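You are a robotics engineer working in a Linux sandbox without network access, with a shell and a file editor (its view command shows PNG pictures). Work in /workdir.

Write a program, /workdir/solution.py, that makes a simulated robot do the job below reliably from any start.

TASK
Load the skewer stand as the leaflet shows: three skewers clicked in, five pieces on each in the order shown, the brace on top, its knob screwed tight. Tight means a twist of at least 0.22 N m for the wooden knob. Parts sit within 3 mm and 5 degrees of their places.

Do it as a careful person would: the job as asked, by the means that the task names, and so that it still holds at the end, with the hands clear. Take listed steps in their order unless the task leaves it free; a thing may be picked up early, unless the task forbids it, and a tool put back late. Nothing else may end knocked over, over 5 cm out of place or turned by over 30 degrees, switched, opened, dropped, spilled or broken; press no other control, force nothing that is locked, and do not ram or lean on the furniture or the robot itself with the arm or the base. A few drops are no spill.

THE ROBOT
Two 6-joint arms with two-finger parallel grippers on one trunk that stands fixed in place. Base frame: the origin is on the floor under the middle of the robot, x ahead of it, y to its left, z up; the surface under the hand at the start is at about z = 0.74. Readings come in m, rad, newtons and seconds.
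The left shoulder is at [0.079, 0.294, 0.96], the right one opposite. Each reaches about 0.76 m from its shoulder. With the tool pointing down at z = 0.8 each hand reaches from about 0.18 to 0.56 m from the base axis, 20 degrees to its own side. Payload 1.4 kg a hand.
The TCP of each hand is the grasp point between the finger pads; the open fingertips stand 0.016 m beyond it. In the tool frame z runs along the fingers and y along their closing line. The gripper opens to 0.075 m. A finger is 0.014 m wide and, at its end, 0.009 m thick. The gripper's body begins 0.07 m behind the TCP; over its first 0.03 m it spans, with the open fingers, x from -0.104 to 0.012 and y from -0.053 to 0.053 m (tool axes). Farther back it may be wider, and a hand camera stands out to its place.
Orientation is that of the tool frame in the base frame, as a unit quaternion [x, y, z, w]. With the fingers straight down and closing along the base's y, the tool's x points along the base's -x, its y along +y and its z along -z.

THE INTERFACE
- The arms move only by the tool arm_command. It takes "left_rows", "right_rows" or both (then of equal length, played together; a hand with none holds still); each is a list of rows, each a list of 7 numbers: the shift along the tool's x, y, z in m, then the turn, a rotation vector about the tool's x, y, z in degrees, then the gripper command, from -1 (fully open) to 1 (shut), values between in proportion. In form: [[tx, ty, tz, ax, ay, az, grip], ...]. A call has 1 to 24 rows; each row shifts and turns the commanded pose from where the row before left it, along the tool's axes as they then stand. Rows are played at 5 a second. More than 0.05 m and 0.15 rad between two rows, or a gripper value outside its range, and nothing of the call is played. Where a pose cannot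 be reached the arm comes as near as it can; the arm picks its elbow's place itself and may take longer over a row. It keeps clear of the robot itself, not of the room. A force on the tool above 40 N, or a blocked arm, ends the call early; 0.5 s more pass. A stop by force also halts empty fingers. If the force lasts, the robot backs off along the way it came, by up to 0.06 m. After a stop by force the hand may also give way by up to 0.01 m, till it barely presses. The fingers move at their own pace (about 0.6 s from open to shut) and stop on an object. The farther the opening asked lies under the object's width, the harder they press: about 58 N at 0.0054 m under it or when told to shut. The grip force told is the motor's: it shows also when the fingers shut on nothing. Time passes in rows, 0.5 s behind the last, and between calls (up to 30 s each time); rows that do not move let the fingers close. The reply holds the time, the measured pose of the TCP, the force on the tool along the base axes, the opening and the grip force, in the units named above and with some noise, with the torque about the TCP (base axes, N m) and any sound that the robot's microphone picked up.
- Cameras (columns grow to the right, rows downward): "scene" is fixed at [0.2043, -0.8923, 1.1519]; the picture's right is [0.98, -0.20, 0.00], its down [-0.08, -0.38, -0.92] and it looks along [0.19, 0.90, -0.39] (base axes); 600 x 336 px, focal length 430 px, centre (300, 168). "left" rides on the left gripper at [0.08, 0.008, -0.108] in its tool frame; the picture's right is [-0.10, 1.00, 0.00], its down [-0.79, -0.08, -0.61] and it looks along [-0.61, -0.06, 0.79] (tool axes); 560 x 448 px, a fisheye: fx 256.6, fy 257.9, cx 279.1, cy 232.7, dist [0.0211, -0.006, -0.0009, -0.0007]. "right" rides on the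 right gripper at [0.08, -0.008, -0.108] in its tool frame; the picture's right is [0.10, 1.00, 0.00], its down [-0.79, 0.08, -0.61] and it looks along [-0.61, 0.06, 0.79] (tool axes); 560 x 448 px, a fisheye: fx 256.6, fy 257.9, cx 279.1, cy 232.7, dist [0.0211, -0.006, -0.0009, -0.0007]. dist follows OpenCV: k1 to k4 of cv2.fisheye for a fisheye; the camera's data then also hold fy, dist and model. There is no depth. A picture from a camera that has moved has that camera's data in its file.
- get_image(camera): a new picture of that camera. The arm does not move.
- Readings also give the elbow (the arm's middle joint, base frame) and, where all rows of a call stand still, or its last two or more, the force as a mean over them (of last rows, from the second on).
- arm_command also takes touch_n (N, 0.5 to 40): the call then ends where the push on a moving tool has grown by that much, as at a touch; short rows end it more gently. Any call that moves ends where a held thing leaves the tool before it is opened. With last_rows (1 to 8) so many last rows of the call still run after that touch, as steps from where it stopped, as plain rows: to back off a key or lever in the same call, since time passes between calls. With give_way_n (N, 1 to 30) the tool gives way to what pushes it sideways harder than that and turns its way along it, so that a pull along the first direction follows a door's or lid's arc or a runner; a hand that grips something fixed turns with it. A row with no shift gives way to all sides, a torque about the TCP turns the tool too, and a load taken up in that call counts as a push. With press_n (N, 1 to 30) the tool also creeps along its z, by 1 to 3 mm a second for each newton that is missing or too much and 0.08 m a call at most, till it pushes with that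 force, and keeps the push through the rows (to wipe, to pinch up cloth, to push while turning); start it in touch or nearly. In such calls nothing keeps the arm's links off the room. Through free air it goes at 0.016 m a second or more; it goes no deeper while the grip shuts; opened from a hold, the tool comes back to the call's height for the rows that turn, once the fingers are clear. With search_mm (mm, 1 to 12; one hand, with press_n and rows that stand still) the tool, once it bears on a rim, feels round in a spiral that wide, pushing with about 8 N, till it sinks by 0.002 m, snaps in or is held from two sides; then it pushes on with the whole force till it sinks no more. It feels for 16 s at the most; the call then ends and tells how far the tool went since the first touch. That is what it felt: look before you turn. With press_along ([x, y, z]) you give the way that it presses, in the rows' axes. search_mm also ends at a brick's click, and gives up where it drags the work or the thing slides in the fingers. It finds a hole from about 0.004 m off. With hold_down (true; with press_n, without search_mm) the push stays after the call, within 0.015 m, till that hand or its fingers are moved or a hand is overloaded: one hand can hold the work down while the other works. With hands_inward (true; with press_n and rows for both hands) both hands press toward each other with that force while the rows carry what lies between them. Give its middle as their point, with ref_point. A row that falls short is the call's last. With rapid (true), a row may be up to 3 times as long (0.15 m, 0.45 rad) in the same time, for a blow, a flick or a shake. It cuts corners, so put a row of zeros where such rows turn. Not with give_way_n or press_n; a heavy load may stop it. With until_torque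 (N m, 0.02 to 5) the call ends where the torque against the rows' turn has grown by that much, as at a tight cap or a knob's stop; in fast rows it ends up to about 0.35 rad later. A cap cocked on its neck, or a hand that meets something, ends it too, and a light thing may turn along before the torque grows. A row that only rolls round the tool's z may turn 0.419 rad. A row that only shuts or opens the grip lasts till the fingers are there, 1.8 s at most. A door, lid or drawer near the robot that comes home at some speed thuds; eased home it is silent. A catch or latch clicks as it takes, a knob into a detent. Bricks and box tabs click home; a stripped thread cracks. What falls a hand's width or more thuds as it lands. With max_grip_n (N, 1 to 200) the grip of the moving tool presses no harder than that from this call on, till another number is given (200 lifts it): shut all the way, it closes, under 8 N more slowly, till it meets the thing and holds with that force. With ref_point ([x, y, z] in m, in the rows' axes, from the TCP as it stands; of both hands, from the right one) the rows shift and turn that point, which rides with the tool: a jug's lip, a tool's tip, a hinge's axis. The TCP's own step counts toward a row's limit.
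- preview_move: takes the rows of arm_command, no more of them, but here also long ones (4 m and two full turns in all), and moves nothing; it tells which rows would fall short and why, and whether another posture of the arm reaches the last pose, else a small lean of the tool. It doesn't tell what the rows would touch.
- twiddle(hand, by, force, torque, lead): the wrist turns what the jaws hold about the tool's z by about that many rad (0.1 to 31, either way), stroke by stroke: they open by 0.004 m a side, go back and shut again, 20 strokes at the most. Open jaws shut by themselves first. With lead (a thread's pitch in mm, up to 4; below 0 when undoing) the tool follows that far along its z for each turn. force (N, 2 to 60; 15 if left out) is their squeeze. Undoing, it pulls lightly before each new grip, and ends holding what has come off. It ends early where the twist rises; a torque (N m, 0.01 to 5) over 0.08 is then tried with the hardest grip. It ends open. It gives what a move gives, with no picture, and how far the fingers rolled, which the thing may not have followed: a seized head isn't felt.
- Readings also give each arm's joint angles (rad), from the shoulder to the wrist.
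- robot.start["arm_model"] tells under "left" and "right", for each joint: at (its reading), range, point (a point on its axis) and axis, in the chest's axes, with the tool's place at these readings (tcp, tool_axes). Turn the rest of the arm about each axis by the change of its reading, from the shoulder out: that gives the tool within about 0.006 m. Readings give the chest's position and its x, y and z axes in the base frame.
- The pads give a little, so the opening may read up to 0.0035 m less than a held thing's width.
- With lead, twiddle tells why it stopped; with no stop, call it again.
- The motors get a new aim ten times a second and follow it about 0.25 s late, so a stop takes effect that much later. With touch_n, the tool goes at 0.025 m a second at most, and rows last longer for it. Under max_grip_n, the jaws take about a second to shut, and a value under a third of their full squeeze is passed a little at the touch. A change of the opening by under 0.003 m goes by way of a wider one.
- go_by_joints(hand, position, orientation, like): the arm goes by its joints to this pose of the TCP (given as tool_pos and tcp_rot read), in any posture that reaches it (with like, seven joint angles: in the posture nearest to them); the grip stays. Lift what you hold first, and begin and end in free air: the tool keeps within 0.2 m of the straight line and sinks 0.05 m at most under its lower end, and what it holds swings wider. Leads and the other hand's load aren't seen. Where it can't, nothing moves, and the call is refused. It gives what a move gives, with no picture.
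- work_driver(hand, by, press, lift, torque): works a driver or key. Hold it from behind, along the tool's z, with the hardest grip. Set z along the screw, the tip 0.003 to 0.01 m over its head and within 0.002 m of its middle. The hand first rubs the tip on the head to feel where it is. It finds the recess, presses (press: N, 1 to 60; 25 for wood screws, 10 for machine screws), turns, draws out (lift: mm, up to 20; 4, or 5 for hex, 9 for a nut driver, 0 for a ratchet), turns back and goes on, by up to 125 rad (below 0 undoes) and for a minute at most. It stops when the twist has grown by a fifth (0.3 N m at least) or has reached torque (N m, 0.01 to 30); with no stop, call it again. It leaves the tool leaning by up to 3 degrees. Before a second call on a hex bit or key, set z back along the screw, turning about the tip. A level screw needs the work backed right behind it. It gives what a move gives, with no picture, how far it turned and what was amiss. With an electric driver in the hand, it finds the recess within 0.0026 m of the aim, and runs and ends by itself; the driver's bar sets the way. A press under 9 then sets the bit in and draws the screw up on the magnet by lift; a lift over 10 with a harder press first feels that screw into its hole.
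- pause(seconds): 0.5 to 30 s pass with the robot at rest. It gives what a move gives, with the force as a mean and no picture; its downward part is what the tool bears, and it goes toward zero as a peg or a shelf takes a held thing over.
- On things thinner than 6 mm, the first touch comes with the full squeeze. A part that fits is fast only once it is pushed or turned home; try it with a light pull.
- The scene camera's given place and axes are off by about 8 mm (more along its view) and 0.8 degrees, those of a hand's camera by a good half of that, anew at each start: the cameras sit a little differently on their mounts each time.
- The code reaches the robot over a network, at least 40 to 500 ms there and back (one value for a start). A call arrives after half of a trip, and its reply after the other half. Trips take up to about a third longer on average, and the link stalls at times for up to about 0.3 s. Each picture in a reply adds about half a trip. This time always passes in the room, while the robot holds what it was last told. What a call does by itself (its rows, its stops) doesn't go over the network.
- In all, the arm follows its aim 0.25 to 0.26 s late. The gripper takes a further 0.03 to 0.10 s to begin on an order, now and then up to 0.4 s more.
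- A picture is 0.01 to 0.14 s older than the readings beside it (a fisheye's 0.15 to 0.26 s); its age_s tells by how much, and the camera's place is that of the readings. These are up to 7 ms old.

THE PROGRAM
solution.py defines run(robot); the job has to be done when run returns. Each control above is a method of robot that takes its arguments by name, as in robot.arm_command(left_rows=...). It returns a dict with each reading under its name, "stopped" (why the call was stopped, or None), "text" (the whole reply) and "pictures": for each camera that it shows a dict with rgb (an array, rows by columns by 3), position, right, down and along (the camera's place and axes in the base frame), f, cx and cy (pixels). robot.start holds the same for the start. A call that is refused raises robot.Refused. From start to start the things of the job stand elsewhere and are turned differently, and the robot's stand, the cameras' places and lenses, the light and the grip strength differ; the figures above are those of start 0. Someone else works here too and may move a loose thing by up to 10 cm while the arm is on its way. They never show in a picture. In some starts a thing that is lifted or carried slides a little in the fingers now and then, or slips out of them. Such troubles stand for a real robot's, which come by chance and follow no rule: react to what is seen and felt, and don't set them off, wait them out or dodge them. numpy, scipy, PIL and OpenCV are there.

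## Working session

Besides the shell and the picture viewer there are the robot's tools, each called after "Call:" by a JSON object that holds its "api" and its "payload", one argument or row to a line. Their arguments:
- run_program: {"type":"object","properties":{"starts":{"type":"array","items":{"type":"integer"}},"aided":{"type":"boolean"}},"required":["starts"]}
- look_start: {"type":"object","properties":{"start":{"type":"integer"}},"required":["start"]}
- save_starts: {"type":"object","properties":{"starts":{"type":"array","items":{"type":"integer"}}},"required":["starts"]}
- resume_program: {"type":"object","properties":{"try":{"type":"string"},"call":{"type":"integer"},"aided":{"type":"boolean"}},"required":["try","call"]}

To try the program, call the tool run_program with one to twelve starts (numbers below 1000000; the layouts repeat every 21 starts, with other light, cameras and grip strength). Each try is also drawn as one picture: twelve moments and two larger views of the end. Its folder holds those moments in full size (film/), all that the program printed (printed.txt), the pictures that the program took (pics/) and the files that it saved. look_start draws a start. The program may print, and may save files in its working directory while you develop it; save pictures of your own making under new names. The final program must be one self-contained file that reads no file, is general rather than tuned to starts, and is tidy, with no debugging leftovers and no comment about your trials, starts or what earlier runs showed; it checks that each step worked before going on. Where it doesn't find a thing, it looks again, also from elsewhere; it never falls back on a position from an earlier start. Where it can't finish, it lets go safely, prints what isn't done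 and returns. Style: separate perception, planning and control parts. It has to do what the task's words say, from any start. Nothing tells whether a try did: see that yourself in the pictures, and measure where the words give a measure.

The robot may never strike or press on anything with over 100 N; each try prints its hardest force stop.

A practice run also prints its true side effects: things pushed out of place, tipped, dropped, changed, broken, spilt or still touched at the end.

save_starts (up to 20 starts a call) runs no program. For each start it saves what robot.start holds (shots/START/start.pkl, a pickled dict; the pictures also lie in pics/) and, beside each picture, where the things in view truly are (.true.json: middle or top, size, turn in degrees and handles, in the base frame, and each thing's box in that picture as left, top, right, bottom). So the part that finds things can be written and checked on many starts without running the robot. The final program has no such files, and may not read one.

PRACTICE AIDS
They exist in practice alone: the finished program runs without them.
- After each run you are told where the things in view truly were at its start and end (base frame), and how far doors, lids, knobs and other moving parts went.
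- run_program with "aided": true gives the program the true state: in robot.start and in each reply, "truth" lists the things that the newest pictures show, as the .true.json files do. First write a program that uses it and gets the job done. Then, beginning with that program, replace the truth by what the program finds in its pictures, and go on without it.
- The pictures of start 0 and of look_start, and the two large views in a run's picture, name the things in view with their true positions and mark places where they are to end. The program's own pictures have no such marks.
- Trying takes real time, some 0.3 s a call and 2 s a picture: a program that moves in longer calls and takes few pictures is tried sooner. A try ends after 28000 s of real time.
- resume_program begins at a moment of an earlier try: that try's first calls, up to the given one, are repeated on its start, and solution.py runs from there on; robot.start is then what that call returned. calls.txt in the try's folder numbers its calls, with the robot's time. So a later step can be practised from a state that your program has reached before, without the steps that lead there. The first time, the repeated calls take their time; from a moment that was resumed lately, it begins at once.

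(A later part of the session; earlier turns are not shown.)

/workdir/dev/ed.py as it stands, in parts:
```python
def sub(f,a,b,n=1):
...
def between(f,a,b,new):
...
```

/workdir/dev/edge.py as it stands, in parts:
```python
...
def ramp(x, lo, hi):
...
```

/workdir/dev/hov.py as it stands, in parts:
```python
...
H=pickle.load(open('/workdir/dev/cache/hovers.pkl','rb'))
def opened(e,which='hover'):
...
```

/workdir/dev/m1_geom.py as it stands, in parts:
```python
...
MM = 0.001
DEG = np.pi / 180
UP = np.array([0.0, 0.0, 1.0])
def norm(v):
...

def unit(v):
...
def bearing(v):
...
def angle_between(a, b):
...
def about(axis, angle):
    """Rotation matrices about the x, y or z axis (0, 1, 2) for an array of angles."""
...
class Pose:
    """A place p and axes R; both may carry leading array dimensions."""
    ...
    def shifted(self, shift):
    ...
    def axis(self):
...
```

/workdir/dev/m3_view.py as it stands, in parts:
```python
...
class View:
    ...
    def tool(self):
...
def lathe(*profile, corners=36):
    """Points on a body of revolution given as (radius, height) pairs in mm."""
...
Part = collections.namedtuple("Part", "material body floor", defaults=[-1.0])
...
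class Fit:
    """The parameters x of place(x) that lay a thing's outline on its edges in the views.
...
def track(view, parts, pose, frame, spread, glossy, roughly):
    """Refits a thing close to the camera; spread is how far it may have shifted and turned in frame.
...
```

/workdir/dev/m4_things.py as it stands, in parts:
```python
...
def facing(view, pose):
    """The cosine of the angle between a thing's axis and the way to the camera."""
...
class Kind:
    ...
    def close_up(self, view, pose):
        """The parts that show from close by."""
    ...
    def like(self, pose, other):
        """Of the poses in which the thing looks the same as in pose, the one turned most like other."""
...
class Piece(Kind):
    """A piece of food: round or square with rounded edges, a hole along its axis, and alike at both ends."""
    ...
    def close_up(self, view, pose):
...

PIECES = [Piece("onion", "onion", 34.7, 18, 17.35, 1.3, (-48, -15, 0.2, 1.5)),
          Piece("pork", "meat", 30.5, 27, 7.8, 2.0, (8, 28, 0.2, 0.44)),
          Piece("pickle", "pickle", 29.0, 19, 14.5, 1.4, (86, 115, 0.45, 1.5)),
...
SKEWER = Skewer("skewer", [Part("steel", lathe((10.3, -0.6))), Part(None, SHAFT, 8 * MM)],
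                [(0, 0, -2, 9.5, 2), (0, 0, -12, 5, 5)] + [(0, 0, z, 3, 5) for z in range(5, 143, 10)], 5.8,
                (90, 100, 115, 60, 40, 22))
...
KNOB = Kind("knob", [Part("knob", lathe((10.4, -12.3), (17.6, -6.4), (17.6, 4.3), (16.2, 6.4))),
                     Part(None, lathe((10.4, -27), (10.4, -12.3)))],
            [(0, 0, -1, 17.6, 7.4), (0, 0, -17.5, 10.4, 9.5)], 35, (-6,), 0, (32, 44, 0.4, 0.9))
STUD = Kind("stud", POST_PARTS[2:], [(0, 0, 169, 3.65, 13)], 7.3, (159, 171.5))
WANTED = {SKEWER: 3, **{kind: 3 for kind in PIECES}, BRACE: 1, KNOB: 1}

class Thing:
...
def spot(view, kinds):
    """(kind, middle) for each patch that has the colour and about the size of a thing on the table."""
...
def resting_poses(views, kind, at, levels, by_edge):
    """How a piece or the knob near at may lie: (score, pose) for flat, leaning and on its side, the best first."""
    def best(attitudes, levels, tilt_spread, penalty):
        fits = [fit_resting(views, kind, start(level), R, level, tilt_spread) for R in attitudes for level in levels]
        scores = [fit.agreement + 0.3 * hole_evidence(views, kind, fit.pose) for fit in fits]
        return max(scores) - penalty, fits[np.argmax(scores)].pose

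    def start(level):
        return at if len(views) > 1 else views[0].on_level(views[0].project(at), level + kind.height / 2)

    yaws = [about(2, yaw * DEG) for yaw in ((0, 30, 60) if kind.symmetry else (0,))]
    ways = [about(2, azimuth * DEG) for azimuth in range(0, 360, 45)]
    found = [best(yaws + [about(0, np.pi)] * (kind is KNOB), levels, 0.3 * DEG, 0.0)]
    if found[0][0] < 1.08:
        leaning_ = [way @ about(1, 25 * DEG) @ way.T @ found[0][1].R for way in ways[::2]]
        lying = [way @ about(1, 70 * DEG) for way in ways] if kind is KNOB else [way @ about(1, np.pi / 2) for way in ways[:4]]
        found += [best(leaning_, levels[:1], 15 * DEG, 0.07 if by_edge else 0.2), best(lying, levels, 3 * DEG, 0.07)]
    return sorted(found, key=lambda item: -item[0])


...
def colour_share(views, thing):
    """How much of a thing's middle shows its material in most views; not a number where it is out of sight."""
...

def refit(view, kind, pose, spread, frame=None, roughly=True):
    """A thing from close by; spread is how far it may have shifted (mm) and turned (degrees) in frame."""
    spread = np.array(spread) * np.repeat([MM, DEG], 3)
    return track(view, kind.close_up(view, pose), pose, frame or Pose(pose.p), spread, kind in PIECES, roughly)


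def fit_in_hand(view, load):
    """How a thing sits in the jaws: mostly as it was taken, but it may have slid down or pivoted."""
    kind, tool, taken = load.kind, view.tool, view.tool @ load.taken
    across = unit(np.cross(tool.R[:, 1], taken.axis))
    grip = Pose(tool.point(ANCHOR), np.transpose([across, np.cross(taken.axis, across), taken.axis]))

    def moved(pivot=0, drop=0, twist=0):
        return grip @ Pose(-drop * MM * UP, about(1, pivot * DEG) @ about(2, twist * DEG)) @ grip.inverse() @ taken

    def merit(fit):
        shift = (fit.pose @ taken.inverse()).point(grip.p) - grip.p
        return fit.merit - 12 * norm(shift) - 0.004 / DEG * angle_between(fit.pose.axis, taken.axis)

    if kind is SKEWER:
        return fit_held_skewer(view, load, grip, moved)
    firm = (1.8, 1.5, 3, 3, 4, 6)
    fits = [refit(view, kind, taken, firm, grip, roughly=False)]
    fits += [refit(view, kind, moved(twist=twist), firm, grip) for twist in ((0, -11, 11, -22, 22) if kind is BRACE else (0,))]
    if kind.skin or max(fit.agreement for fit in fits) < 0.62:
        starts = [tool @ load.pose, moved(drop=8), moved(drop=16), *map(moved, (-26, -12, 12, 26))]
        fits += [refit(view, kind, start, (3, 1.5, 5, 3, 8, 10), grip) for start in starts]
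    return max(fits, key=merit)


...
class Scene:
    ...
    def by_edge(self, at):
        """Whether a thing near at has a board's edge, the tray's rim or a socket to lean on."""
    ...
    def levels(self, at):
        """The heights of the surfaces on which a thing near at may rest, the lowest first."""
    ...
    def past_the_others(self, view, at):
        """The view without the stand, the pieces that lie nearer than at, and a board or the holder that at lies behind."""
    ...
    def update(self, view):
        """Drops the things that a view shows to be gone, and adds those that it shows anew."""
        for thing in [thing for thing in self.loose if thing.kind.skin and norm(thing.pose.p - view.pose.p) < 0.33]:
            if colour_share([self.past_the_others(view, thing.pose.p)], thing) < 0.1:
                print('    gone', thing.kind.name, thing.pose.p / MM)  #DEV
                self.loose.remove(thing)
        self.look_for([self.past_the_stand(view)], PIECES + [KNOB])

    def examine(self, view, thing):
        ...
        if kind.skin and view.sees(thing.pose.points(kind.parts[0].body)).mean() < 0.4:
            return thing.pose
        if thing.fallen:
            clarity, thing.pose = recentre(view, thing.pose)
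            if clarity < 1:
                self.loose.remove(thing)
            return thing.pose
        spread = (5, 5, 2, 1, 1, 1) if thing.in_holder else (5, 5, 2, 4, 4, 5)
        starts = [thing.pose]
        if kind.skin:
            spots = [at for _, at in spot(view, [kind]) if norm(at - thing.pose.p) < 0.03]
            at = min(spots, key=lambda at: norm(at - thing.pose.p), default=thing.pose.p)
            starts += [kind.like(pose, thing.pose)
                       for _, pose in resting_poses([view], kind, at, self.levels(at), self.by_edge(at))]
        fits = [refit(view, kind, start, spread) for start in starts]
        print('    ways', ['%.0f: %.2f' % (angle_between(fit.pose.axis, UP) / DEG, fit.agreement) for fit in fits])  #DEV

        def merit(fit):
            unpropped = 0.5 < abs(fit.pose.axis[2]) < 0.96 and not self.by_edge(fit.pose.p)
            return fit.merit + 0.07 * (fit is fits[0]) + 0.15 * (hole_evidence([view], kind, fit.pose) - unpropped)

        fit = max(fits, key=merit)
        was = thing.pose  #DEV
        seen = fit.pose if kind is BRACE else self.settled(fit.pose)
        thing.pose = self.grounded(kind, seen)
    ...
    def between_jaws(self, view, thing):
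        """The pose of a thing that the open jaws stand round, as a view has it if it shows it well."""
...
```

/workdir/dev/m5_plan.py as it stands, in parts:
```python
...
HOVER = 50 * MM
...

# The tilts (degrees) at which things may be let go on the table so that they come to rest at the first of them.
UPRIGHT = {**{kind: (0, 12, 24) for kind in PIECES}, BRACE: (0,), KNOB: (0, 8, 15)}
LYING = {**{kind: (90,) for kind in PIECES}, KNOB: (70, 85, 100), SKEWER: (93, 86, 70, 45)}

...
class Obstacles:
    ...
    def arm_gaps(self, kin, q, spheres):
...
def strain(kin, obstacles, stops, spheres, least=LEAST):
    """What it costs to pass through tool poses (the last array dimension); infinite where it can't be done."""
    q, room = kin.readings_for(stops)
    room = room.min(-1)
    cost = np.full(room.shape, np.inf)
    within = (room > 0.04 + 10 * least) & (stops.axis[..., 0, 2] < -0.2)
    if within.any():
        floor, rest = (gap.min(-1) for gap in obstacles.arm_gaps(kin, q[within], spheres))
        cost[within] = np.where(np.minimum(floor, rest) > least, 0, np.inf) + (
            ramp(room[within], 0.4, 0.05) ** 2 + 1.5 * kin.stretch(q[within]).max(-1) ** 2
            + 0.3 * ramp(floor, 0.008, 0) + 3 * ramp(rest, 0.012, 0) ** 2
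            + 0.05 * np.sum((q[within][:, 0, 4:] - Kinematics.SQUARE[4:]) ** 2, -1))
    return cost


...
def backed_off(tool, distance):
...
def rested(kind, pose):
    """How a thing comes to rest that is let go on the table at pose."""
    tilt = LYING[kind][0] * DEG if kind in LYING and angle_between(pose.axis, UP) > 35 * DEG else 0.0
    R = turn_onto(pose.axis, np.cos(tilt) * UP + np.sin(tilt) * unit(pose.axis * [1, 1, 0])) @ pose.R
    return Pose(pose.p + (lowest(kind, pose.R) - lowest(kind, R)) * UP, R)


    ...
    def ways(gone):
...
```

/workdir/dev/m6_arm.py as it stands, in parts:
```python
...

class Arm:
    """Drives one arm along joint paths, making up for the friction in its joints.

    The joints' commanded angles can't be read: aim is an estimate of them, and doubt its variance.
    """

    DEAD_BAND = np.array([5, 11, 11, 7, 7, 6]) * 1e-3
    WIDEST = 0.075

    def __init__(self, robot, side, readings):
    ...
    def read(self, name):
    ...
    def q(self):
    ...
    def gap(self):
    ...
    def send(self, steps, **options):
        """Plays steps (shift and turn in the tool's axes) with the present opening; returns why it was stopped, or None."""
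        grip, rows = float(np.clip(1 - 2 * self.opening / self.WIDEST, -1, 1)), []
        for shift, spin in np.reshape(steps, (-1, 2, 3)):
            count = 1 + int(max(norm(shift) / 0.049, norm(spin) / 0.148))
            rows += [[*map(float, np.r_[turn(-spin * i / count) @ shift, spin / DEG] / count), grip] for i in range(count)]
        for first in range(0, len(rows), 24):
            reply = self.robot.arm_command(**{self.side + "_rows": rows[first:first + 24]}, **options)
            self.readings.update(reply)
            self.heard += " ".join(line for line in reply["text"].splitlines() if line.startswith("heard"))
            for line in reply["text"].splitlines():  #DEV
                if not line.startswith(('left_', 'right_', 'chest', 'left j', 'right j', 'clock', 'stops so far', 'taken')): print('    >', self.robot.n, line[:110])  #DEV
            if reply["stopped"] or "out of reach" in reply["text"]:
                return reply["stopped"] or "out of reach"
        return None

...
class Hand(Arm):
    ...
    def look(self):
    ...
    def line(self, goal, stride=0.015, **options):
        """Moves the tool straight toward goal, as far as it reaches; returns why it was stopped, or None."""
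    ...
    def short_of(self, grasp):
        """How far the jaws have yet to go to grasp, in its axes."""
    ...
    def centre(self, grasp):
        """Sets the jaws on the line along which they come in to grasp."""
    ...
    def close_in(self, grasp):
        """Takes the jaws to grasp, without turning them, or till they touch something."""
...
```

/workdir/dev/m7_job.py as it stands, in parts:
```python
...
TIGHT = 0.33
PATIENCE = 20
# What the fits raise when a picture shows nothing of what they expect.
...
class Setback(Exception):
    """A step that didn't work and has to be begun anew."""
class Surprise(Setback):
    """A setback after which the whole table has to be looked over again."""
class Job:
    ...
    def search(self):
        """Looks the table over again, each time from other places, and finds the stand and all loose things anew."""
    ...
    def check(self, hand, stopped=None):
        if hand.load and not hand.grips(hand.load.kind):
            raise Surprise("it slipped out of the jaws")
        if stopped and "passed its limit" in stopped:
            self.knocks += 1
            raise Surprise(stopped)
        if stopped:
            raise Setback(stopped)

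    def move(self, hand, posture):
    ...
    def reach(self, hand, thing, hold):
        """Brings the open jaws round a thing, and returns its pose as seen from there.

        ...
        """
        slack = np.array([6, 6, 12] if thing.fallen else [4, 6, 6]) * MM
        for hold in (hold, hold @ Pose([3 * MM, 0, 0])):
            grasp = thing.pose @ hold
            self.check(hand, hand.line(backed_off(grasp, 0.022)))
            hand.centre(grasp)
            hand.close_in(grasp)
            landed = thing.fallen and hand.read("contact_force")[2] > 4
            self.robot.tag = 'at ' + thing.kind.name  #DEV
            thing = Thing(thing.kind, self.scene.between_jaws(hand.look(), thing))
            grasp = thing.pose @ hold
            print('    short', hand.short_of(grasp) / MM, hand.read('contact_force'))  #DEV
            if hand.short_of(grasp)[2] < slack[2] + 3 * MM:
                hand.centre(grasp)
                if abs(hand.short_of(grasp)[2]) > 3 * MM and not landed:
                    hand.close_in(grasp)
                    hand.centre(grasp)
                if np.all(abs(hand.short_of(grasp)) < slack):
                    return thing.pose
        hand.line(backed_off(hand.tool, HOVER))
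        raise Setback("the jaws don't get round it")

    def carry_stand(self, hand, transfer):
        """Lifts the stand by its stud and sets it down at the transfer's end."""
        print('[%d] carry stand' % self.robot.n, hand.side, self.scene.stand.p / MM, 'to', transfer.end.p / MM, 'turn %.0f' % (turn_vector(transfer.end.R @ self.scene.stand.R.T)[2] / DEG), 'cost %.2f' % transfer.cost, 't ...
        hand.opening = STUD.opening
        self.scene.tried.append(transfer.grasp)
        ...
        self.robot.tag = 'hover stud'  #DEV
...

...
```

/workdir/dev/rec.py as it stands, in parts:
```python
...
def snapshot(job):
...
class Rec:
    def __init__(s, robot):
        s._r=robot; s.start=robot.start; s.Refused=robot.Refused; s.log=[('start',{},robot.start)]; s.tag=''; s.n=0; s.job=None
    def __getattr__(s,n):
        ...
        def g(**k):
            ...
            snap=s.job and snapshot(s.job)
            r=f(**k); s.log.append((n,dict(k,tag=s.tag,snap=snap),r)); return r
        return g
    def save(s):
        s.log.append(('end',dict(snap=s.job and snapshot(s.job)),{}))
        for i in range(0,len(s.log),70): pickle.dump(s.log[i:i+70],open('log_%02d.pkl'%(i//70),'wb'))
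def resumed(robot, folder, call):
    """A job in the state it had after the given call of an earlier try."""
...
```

View /workdir/v/a.png

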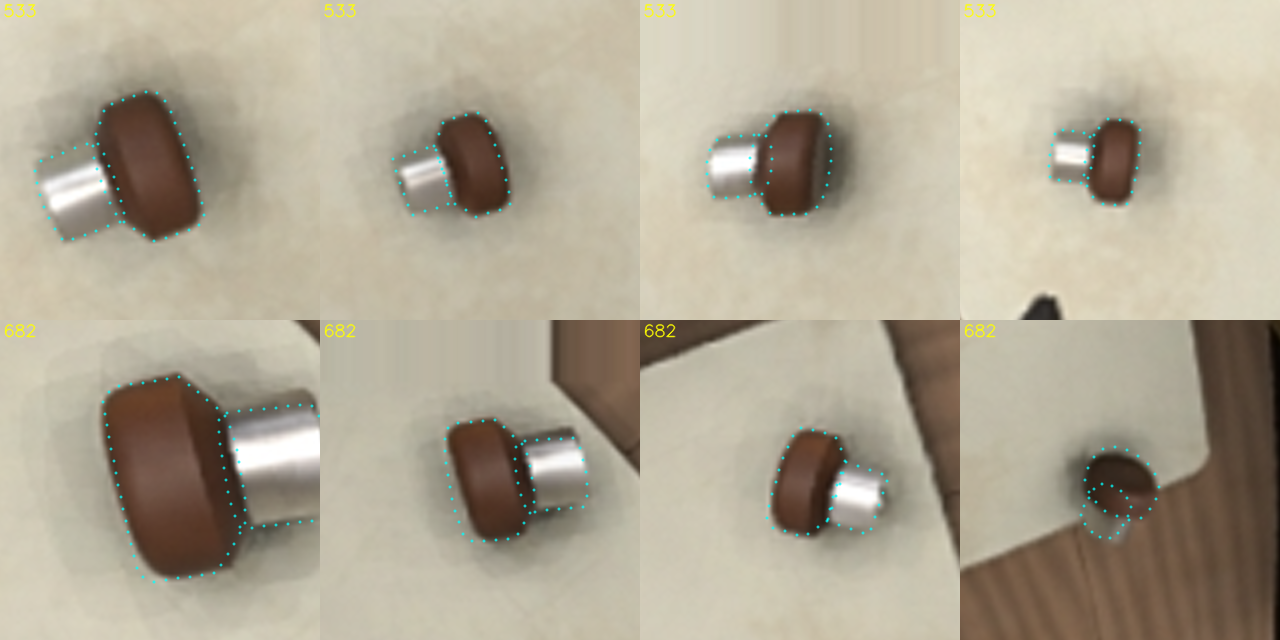

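```bash
cd /workdir; for f in runs/0[2-4]*/printed.txt; do awk -v f=$f '/^\[/{k=($3=="knob")} k&&/examine/{ for(i=1;i<=NF;i++) if($i=="tilt"&&$(i+1)>40&&$(i+1)<140) print f,$(i+1),$(i+3)}' $f; done; grep -h "new knob" runs/0[2-4]*/printed.txt | awk '{for(i=1;i<=NF;i++) if($i=="tilt"&&$(i+1)>40&&$(i+1)<140) printf "%s:%s ", $(i+1),$(i+3)}'
```

```text
runs/020_start56/printed.txt 78 0.41
runs/020_start56/printed.txt 82 0.55
runs/034_start46/printed.txt 61 0.92
runs/034_start46/printed.txt 72 0.90
runs/034_start46/printed.txt 71 0.92
runs/034_start46/printed.txt 69 0.96
runs/034_start46/printed.txt 67 0.99
runs/034_start46/printed.txt 69 0.95
runs/034_start46/printed.txt 68 0.95
runs/034_start46/printed.txt 67 0.90
runs/040_start308/printed.txt 68 0.58
runs/047_start509/printed.txt 82 0.39
runs/047_start509/printed.txt 100 0.72
runs/047_start509/printed.txt 98 0.69
runs/047_start509/printed.txt 104 0.74
runs/047_start509/printed.txt 100 0.74
runs/047_start509/printed.txt 67 0.75
runs/047_start509/printed.txt 81 0.52
61:0.53 65:0.76 70:0.94 67:0.61 44:0.96 46:0.99 79:0.63 68:0.49 76:0.55 83:0.68 81:0.58 
```

```bash
cd /workdir/dev; cat > _a.py <<'E'
from hov import *
K=[i for i,e in enumerate(H) if e['kind']=='knob']
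data=[]
for i in K:
    for which in ('hover','at'):
        if not H[i][which]: continue
        S,v,t=opened(H[i],which)
        if t is None or norm(t.pose.p-v.tool.p)>0.09: continue
        p=t.pose
        if 418<=i<=430 and i!=426 or i==426:
            if i in (418,419,421,425): p=Pose(p.p,about(2,bearing(p.axis))@about(1,101*DEG))
            else: continue
        f=refit(v,KNOB,p,(4,4,3,2,2,2))
        if f.agreement>0.5 and abs(facing(v,p))<0.8: data.append((i,v,f.pose))
print(len(data))
def score(x):
    a,b,c,d,e_,f_,g=x
    parts=[Part(None,lathe((g,-12.3),(a,b),(c,d),(e_,6.4))),Part(None,lathe((f_,-27),(f_,-12.3)))]
    return np.array([Fit([v],parts,p.nudged,np.r_[[3*MM]*3,[1.5*DEG]*3],(3,2,2)).agreement for i,v,p in data])
x=np.array([17.6,-6.4,17.6,4.3,16.2,10.4,10.4]);best=score(x).mean();print(best)
for step in (0.8,0.4):
  for rep in range(2):
    for j in range(7):
        for sg in (1,-1):
            y=x.copy();y[j]+=sg*step;s=score(y).mean()
            if s>best: x,best=y,s
    print(x,best)
print(score(x))
E
time OMP_NUM_THREADS=1 python _a.py
```

```text
50
0.7983077303626404
[17.6 -6.4 17.6  4.3 16.2 11.2 10.4] 0.8055763692125077
[17.6 -6.4 17.6  4.3 16.2 11.2 10.4] 0.8055763692125077
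[17.6 -6.4 17.6  4.3 16.2 10.8 10.4] 0.8126073678661383
[17.6 -6.4 17.6  4.3 16.2 10.8 10.4] 0.8126073678661383
[0.886 0.842 0.779 0.842 0.802 0.75  0.788 0.777 0.868 0.818 0.849 0.798 0.773 0.865 0.883 0.859 0.848 0.845 0.836 0.823 0.648 0.809 0.753 0.724 0.864 0.767 0.912 0.879 0.805 0.799 0.93  0.804 0.902
 0.834 0.82  0.907 0.805 0.843 0.846 0.78  0.689 0.738 0.771 0.802 0.813 0.8   0.756 0.828 0.742 0.728]
real	0m25.712s
user	0m24.869s
sys	0m0.656s
```

```bash
cd /workdir; grep -A14 "^\[247" runs/047_start502/printed.txt | cut -c1-150; cat > dev/_a.py <<'E'
import glob,re,numpy as np
np.set_printoptions(suppress=True,precision=0)
for f in sorted(glob.glob('/workdir/runs/0[1-4]*/printed.txt')):
    L=open(f).read().splitlines();P=lambda l:np.array(re.search(r'\[([-\d\. ]+)\]',l[l.index(']')+1:] if l.startswith('[') else l).group(1).split(),float)
    for i,l in enumerate(L):
        if l.strip().startswith('gone') and i and L[i-1].startswith('[') and l.split()[1] in L[i-1]:
            k=l.split()[1];a=P(l)
            c=[P(m) for m in L[i+1:] if (m.startswith('[') and m.split()[2]==k) or m.strip().startswith('new '+k)]
            c=[b for b in c if 25<np.linalg.norm((b-a)[:2])<115]
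            sh=lambda p:min(np.hypot(p[0]-79,abs(p[1])-294),999)
            print(f[14:26],k,a[:2],'->',c[0][:2] if c else None,c and 'd %.0f reach %.0f -> %.0f'%(np.linalg.norm((c[0]-a)[:2]),sh(a),sh(c[0])))
E
python dev/_a.py
```

```text
[247 400s] pork left [732.93 180.91 753.8 ] to [ 346.93 -228.07  753.5 ] cost 9.09 tilt 48 hold 48
    ways ['2: 0.71', '1: 0.63', '92: 0.67', '1: 0.64']
    examine [ 6.28 -0.28 -0.3 ] tilt 2 agree 0.71
Setback with the pork: it lies otherwise than it seemed
Setback with the pork: there is no way to take it
    follow stand [-0.36  0.46  0.  ] [0.57, 0.39, 0.4, 0.41, 0.49, 0.57, 0.48, 0.42, 0.4, 0.4, 0.4]
    new pineapple [363.14 130.63 760.88] tilt 0 score 1.13 4
    new pineapple [438.   295.65 761.57] tilt 0 score 1.12 4
    new sausage [549.52 249.11 761.84] tilt 0 score 1.10 4
    new pickle [519.35  67.39 749.65] tilt 0 score 1.10 4
    new pineapple [301.96  53.03 751.22] tilt 0 score 1.08 4
    new sausage [446.22 239.34 762.14] tilt 0 score 1.17 3
    new pickle [298.96 -15.41 749.62] tilt 0 score 1.05 4
    new pickle [379.24 314.41 751.93] tilt 32 score 0.98 4
    new pork [735.26 180.86 752.76] tilt 0 score 0.87 4
027_start62/ onion [200. 226.] -> None []
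033_start213 pineapple [472. 202.] -> [437. 149.] d 64 reach 403 -> 387
033_start46/ knob [ 613. -368.] -> None []
033_start46/ knob [ 615. -369.] -> None []
033_start46/ knob [236. 636.] -> None []
033_start46/ knob [ 612. -369.] -> None []
033_start46/ knob [ 614. -366.] -> None []
034_start221 pork [ 545. -113.] -> [509. -30.] d 90 reach 500 -> 505
037_start223 pork [521. -66.] -> [495.  -5.] d 66 reach 498 -> 506
037_start226 pickle [502. 298.] -> [538. 348.] d 61 reach 424 -> 462
037_start228 pork [455. 338.] -> [525. 393.] d 88 reach 379 -> 457
037_start228 pineapple [406. 354.] -> [388. 321.] d 38 reach 332 -> 310
039_start223 sausage [545. 203.] -> None []
040_start302 pineapple [295. 269.] -> None []
040_start303 pineapple [550. 330.] -> [595. 377.] d 65 reach 473 -> 522
040_start303 pineapple [634. 139.] -> None []
040_start304 onion [434.  89.] -> [425. 131.] d 43 reach 410 -> 382
040_start304 onion [419. 155.] -> None []
040_start308 pickle [372. 233.] -> [316. 185.] d 74 reach 300 -> 261
041_start421 onion [391. 227.] -> None []
041_start421 onion [218. 306.] -> None []
041_start421 pork [383. 341.] -> None []
041_start422 pork [635. -42.] -> [593.   6.] d 64 reach 611 -> 589
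041_start423 knob [ 554. -401.] -> [ 545. -453.] d 53 reach 487 -> 492
041_start437 onion [586. 289.] -> [537. 269.] d 53 reach 507 -> 458
047_start502 pork [664. 195.] -> [733. 187.] d 70 reach 593 -> 663
047_start503 pickle [414. 143.] -> [342. 178.] d 81 reach 368 -> 287
047_start504 onion [264. 313.] -> [216. 347.] d 59 reach 186 -> 146
047_start509 pickle [602. 226.] -> [613. 321.] d 96 reach 528 -> 535
047_start509 knob [354. 170.] -> [273. 219.] d 95 reach 302 -> 208
047_start509 knob [353. 170.] -> [273. 219.] d 94 reach 301 -> 208
047_start509 knob [354. 170.] -> [273. 219.] d 95 reach 302 -> 208
047_start509 knob [355. 173.] -> [273. 219.] d 94 reach 302 -> 208
047_start509 knob [272. 216.] -> None []
```

```bash
cd /workdir/dev; cat > _e.py <<'E'
from ed import *
# A memory
sub('m5_plan.py','''        floor, rest = (gap.min(-1) for gap in obstacles.arm_gaps(kin, q[within], spheres))
''','''        batches = np.array_split(q[within], 1 + q[within].size // 2400)
        floor, rest = np.hstack([np.min(obstacles.arm_gaps(kin, batch, spheres), -1) for batch in batches])
''')
sub('m5_plan.py','''            ramp(room[within], 0.4, 0.05) ** 2 + 1.5 * kin.stretch''','''            ramp(room[within], 0.4, 0.05) ** 2 + ramp(room[within], 0.12, 0.06) + 1.5 * kin.stretch''')
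sub('rec.py','''            r=f(**k); s.log.append((n,dict(k,tag=s.tag,snap=snap),r)); return r
''','''            r=f(**k); s.flush(len(s.log)//70); s.log.append((n,dict(k,tag=s.tag,snap=snap),r)); return r
''')
between('rec.py','    def save(s):','def resumed','''    def flush(s,upto):
        for j in range(s.saved,upto):
            pickle.dump(s.log[70*j:70*j+70],open('log_%02d.pkl'%j,'wb')); s.log[70*j:70*j+70]=[None]*len(s.log[70*j:70*j+70]); s.saved=j+1
    def save(s):
        s.log.append(('end',dict(snap=s.job and snapshot(s.job)),{}))
        s.flush((len(s.log)+69)//70)
        import resource; print('peak MB',resource.getrusage(0).ru_maxrss//1000)
''')
sub('rec.py',"s.tag=''; s.n=0;","s.tag=''; s.saved=0; s.n=0;")
# B onion
sub('m4_things.py','''PIECES = [Piece("onion", "onion", 34.7, 18, 17.35, 1.3, (-48, -15, 0.2, 1.5)),
          Piece("pork"''','''ONION = Piece("onion", "onion", 34.7, 18, 17.35, 1.3, (-48, -15, 0.2, 1.5))
PIECES = [ONION,
          Piece("pork"''')
between('m4_things.py','def refit(view','def fit_in_hand','''def refit(view, kind, pose, spread, frame=None, roughly=True):
    """A thing from close by; spread is how far it may have shifted (mm) and turned (degrees) in frame.

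    Seen end on, an onion's rings pass for its outline, so that its size doesn't tell how far away it is.
    """
    spread, sight = np.array(spread) * np.repeat([MM, DEG], 3), unit(pose.p - view.pose.p)
    fit = track(view, kind.close_up(view, pose), pose, frame or Pose(pose.p), spread, kind in PIECES, roughly)
    if kind is ONION and abs(facing(view, pose)) > 0.9:
        fit.pose = fit.pose.shifted((pose.p - fit.pose.p) @ sight * sight)
    return fit


''')
# C knob
sub('m4_things.py','''WANTED = {SKEWER: 3,''','''# The tilts (degrees) at which things rest on their sides; the knob does so with its nut down or up.
SIDE_RESTS = {**{kind: (90,) for kind in PIECES}, KNOB: (70, 100), SKEWER: (93,)}
WANTED = {SKEWER: 3,''')
sub('m4_things.py','''        lying = [way @ about(1, 70 * DEG) for way in ways] if kind is KNOB else [way @ about(1, np.pi / 2) for way in ways[:4]]
''','''        lying = [way @ about(1, tilt * DEG) for way in ways[:8 if kind is KNOB else 4] for tilt in SIDE_RESTS[kind]]
''')
sub('m5_plan.py','''# The tilts (degrees) at which things may be let go on the table so that they come to rest at the first of them.''',
'''# The tilts (degrees) at which things may be let go on the table so that they come to rest upright or lying, the best first.''')
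sub('m5_plan.py','KNOB: (70, 85, 100), SKEWER','KNOB: (70, 80, 100), SKEWER')
sub('m5_plan.py','''    tilt = LYING[kind][0] * DEG if kind in LYING and angle_between(pose.axis, UP) > 35 * DEG else 0.0
''','''    rests = np.r_[[0] * (kind in UPRIGHT), SIDE_RESTS.get(kind, ())] * DEG
    tilt = rests[abs(rests - angle_between(pose.axis, UP)).argmin()]
''')
sub('m4_things.py','''        """Drops the things that a view shows to be gone, and adds those that it shows anew."""
        for thing in [thing for thing in self.loose if thing.kind.skin and norm(thing.pose.p - view.pose.p) < 0.33]:
            if colour_share([self.past_the_others(view, thing.pose.p)], thing) < 0.1:
''','''        """Drops the things that a view shows to be gone, and adds those that it shows anew."""
        for thing in [thing for thing in self.loose if thing.kind.skin and norm(thing.pose.p - view.pose.p) < 0.33]:
            if not colourless(view, thing) and colour_share([self.past_the_others(view, thing.pose.p)], thing) < 0.1:
''')
sub('m4_things.py','''def refit(view, kind''','''def colourless(view, thing):
    """Whether a view shows a thing from where its colour is lacking: a knob that doesn't stand upright, end on."""
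    return thing.kind is KNOB and thing.pose.axis[2] < 0.9 and abs(facing(view, thing.pose)) > 0.85


def refit(view, kind''')
# D examine
between('m4_things.py','''        starts = [thing.pose]
        if kind.skin:''','''        fits = [refit(view, kind, start, spread) for start in starts]''','''        starts = [thing.pose]
        if kind.skin:
            rays = [unit(at - view.pose.p) for _, at in spot(view, [kind])]
            spots = [view.pose.p + (thing.pose.p - view.pose.p) @ ray * ray for ray in rays]
            at = min((at for at in spots if norm(at - thing.pose.p) < 0.02), key=lambda at: norm(at - thing.pose.p),
                     default=thing.pose.p)
            resting = resting_poses([view], kind, at, self.levels(at), self.by_edge(at))
            starts += [Pose(at, thing.pose.R), *(kind.like(pose, thing.pose) for _, pose in resting)]
''')
sub('m4_things.py','0.07 * (fit is fits[0])','0.07 * (fit in fits[:2])')
# E
sub('m6_arm.py','''            if reply["stopped"] or "out of reach" in reply["text"]:
                return reply["stopped"] or "out of reach"
''','''            stopped = reply["stopped"] or next((words for words in (LEANT, "out of reach") if words in reply["text"]), None)
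            if stopped:
                return stopped
''')
sub('m6_arm.py','''class Arm:
''','''LEANT = "leant on something"


class Arm:
''')
sub('m7_job.py','''            self.knocks += 1
            raise Surprise(stopped)
        if stopped:
            raise Setback(stopped)
''','''            self.knocks += 1
            raise Surprise(stopped)
        if stopped:
            raise (Surprise if stopped == LEANT else Setback)(stopped)
''')
between('m7_job.py','''        slack = np.array([6, 6, 12] if thing.fallen''','''    def carry_stand''','''        for hold in (hold, hold @ Pose([3 * MM, 0, 0])):
            grasp = thing.pose @ hold
            self.check(hand, hand.line(backed_off(grasp, 0.022)))
            hand.centre(grasp)
            hand.close_in(grasp)
            landed = hand.read("contact_force")[2] > 4
            slack = np.array([6, 6, 12] if thing.fallen else [4, 6, 9 if landed and thing.kind in PIECES else 6]) * MM
            self.robot.tag = 'at ' + thing.kind.name  #DEV
            thing = Thing(thing.kind, self.scene.between_jaws(hand.look(), thing))
            grasp = thing.pose @ hold
            print('    short', hand.short_of(grasp) / MM, hand.read('contact_force'))  #DEV
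            if thing.kind in PIECES and abs(hand.short_of(grasp)).max() < 2.5 * MM:
                return thing.pose
            if hand.short_of(grasp)[2] < slack[2] + 3 * MM:
                hand.centre(grasp)
                if abs(hand.short_of(grasp)[2]) > 3 * MM and not (landed and thing.fallen):
                    hand.close_in(grasp)
                    hand.centre(grasp)
                if np.all(abs(hand.short_of(grasp)) < slack):
                    return thing.pose
        hand.line(backed_off(hand.tool, HOVER))
        raise Setback("the jaws don't get round it")

''')
sub('m7_job.py','PATIENCE = 20','PATIENCE = 30')
E
python _e.py; time OMP_NUM_THREADS=1 python t95.py new | grep -v "GONE.*\(pork\|pickle\|onion\|pineapple\)"
```

```text
43 37 226 292 pickle  turn 40 deep 5 side 5 face 0.25 ways ['24: 0.58', '27: 0.60', '2: 0.82'] examine [-0.596  0.867 -5.572] tilt 2 agree 0.82
77 37 228 279 pickle  turn 0 deep 2 side 10 face 0.38 ways ['0: 0.81', '0: 0.81', '81: 0.58', '14: 0.57', '2: 0.46'] examine [-1.836  6.307 -1.043] tilt 0 agree 0.8
80 37 228 346 sausage  turn 0 deep -3 side 9 face 0.67 ways ['3: 0.85', '3: 0.85', '80: 0.51', '3: 0.82', '56: 0.53'] examine [-0.385  5.039  8.367] tilt 3 agree 0.8
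99 37 229 332 sausage  turn 0 deep 1 side 9 face 0.33 ways ['3: 0.74', '1: 0.79', '90: 0.49', '3: 0.70', '34: 0.23'] examine [-2.879  4.94   0.132] tilt 1 agree 0.7
108 41 421 143 onion  turn 0 deep -1 side 14 face 0.72 ways ['4: 0.88', '4: 0.89', '4: 0.89', '5: 0.88', '89: 0.72'] examine [-2.065 10.412  9.028] tilt 4 agree 0.89
156 41 423 430 knob GONE turn 0 deep 0 side 0 face 0.74 gone knob [ 554.443 -400.903  767.   ]
163 41 424 192 pork  turn 0 deep 9 side 3 face 0.31 ways ['1: 0.72', '1: 0.72', '1: 0.78', '78: 0.59', '2: 0.83'] examine [0.022 9.702 0.073] tilt 2 agree 0.83
184 41 425 264 sausage  turn 21 deep 5 side 1 face 0.82 ways ['39: 0.66', '39: 0.67', '24: 0.85', '8: 0.40', '81: 0.62'] examine [-1.248  4.398 -3.203] tilt 24 agree 
215 41 437 178 onion  turn 0 deep 0 side 10 face 0.65 ways ['3: 0.92', '3: 0.92', '3: 0.92', '3: 0.92', '83: 0.73'] examine [-3.108  7.513  0.   ] tilt 3 agree 0.92
276 47 503 153 onion  turn 16 deep 5 side 5 face 0.97 ways ['24: 0.67', '23: 0.66', '11: 0.77'] examine [-3.568  0.67  -3.245] tilt 11 agree 0.77
284 47 503 278 pickle  turn 0 deep 10 side 13 face 0.64 ways ['2: 0.92', '2: 0.91', '2: 0.93', '3: 0.93', '84: 0.59'] examine [ 12.622 -11.366  -1.485] tilt 2 agree 0
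300 47 504 134 onion  turn 0 deep -1 side 15 face 0.96 ways ['6: 0.41', '3: 0.55', '2: 0.54', '1: 0.54', '85: 0.55'] examine [-8.482 11.971  2.188] tilt 3 agree 0.55
308 47 504 238 onion  turn 0 deep -1 side 10 face 0.81 ways ['4: 0.91', '4: 0.91', '4: 0.91', '5: 0.91', '79: 0.67'] examine [6.459 4.923 0.   ] tilt 4 agree 0.91
328 47 505 166 onion  turn 0 deep -3 side 12 face 0.81 ways ['4: 0.89', '4: 0.89', '6: 0.88', '4: 0.88', '86: 0.44'] examine [-4.749  8.947  0.   ] tilt 4 agree 0.89
384 47 508 217 pork  turn 90 deep -5 side 3 face 0.37 ways ['8: 0.45', '8: 0.47', '3: 0.59', '90: 0.63', '32: 0.51'] examine [-4.222  3.856  1.815] tilt 90 agree 0.
385 47 508 225 pork  turn 90 deep 8 side 3 face 0.97 ways ['81: 0.59', '82: 0.58', '2: 0.79', '88: 0.77', '1: 0.71'] examine [-2.637  8.26  -1.815] tilt 2 agree 0.
409 47 509 308 sausage  turn 15 deep -6 side 3 face 0.96 ways ['43: 0.42', '36: 0.60', '90: 0.39', '21: 0.55', '3: 0.45'] examine [-5.701 -3.054 -1.151] tilt 36 agree 
418 47 509 525 knob  turn 36 deep 3 side 3 face 0.56 ways ['82: 0.39', '83: 0.41', '106: 0.77', '174: 0.30', '159: 0.25'] examine [ 0.408  1.669 -0.91 ] tilt 106 a
419 47 509 527 knob  turn 21 deep 2 side 4 face 0.38 ways ['100: 0.72', '100: 0.73', '103: 0.83', '9: 0.29', '35: 0.32'] examine [ 1.037  2.952 -0.203] tilt 103 ag
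420 47 509 530 knob  turn 2 deep 15 side 2 face -0.97 ways ['98: 0.38', '98: 0.38', '177: 0.40', '96: 0.43', '158: 0.37'] examine [ 7.566 11.683 -0.042] tilt 98 agr
421 47 509 557 knob  turn 27 deep 4 side 2 face 0.38 ways ['98: 0.69', '98: 0.70', '106: 0.76', '177: 0.30', '158: 0.36'] examine [-1.721 -2.452  0.272] tilt 106 a
423 47 509 589 knob GONE turn 1 deep 2 side 0 face 1.00 ways ['69: 0.16', '69: 0.16', '111: 0.16', '3: 0.09', '14: 0.09'] examine [-0.996 -1.095 -0.005] tilt 69 agree
424 47 509 617 knob GONE turn 5 deep 6 side 2 face 0.96 ways ['77: 0.16', '77: 0.16', '88: 0.16', '170: 0.04', '144: 0.27'] examine [-2.855 -5.492 -0.643] tilt 77 agr
425 47 509 643 knob  turn 21 deep 2 side 1 face 0.37 ways ['104: 0.74', '104: 0.74', '108: 0.72', '2: 0.37', '29: 0.41'] examine [-0.598 -1.327  0.25 ] tilt 104 ag
428 47 509 674 knob  turn 37 deep 6 side 11 face 0.02 ways ['67: 0.30', '75: 0.33', '93: 0.57', '174: 0.44', '164: 0.46'] examine [-4.972 -9.761 -2.31 ] tilt 93 agr
429 47 509 676 knob  turn 81 deep -10 side 4 face -1.00 ways ['176: 0.26', '176: 0.29', '99: 0.78', '176: 0.27', '160: 0.16'] examine [ 1.787 -4.381 11.655] tilt 99 a
real	1m3.594s
user	2m0.724s
sys	0m0.332s
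```

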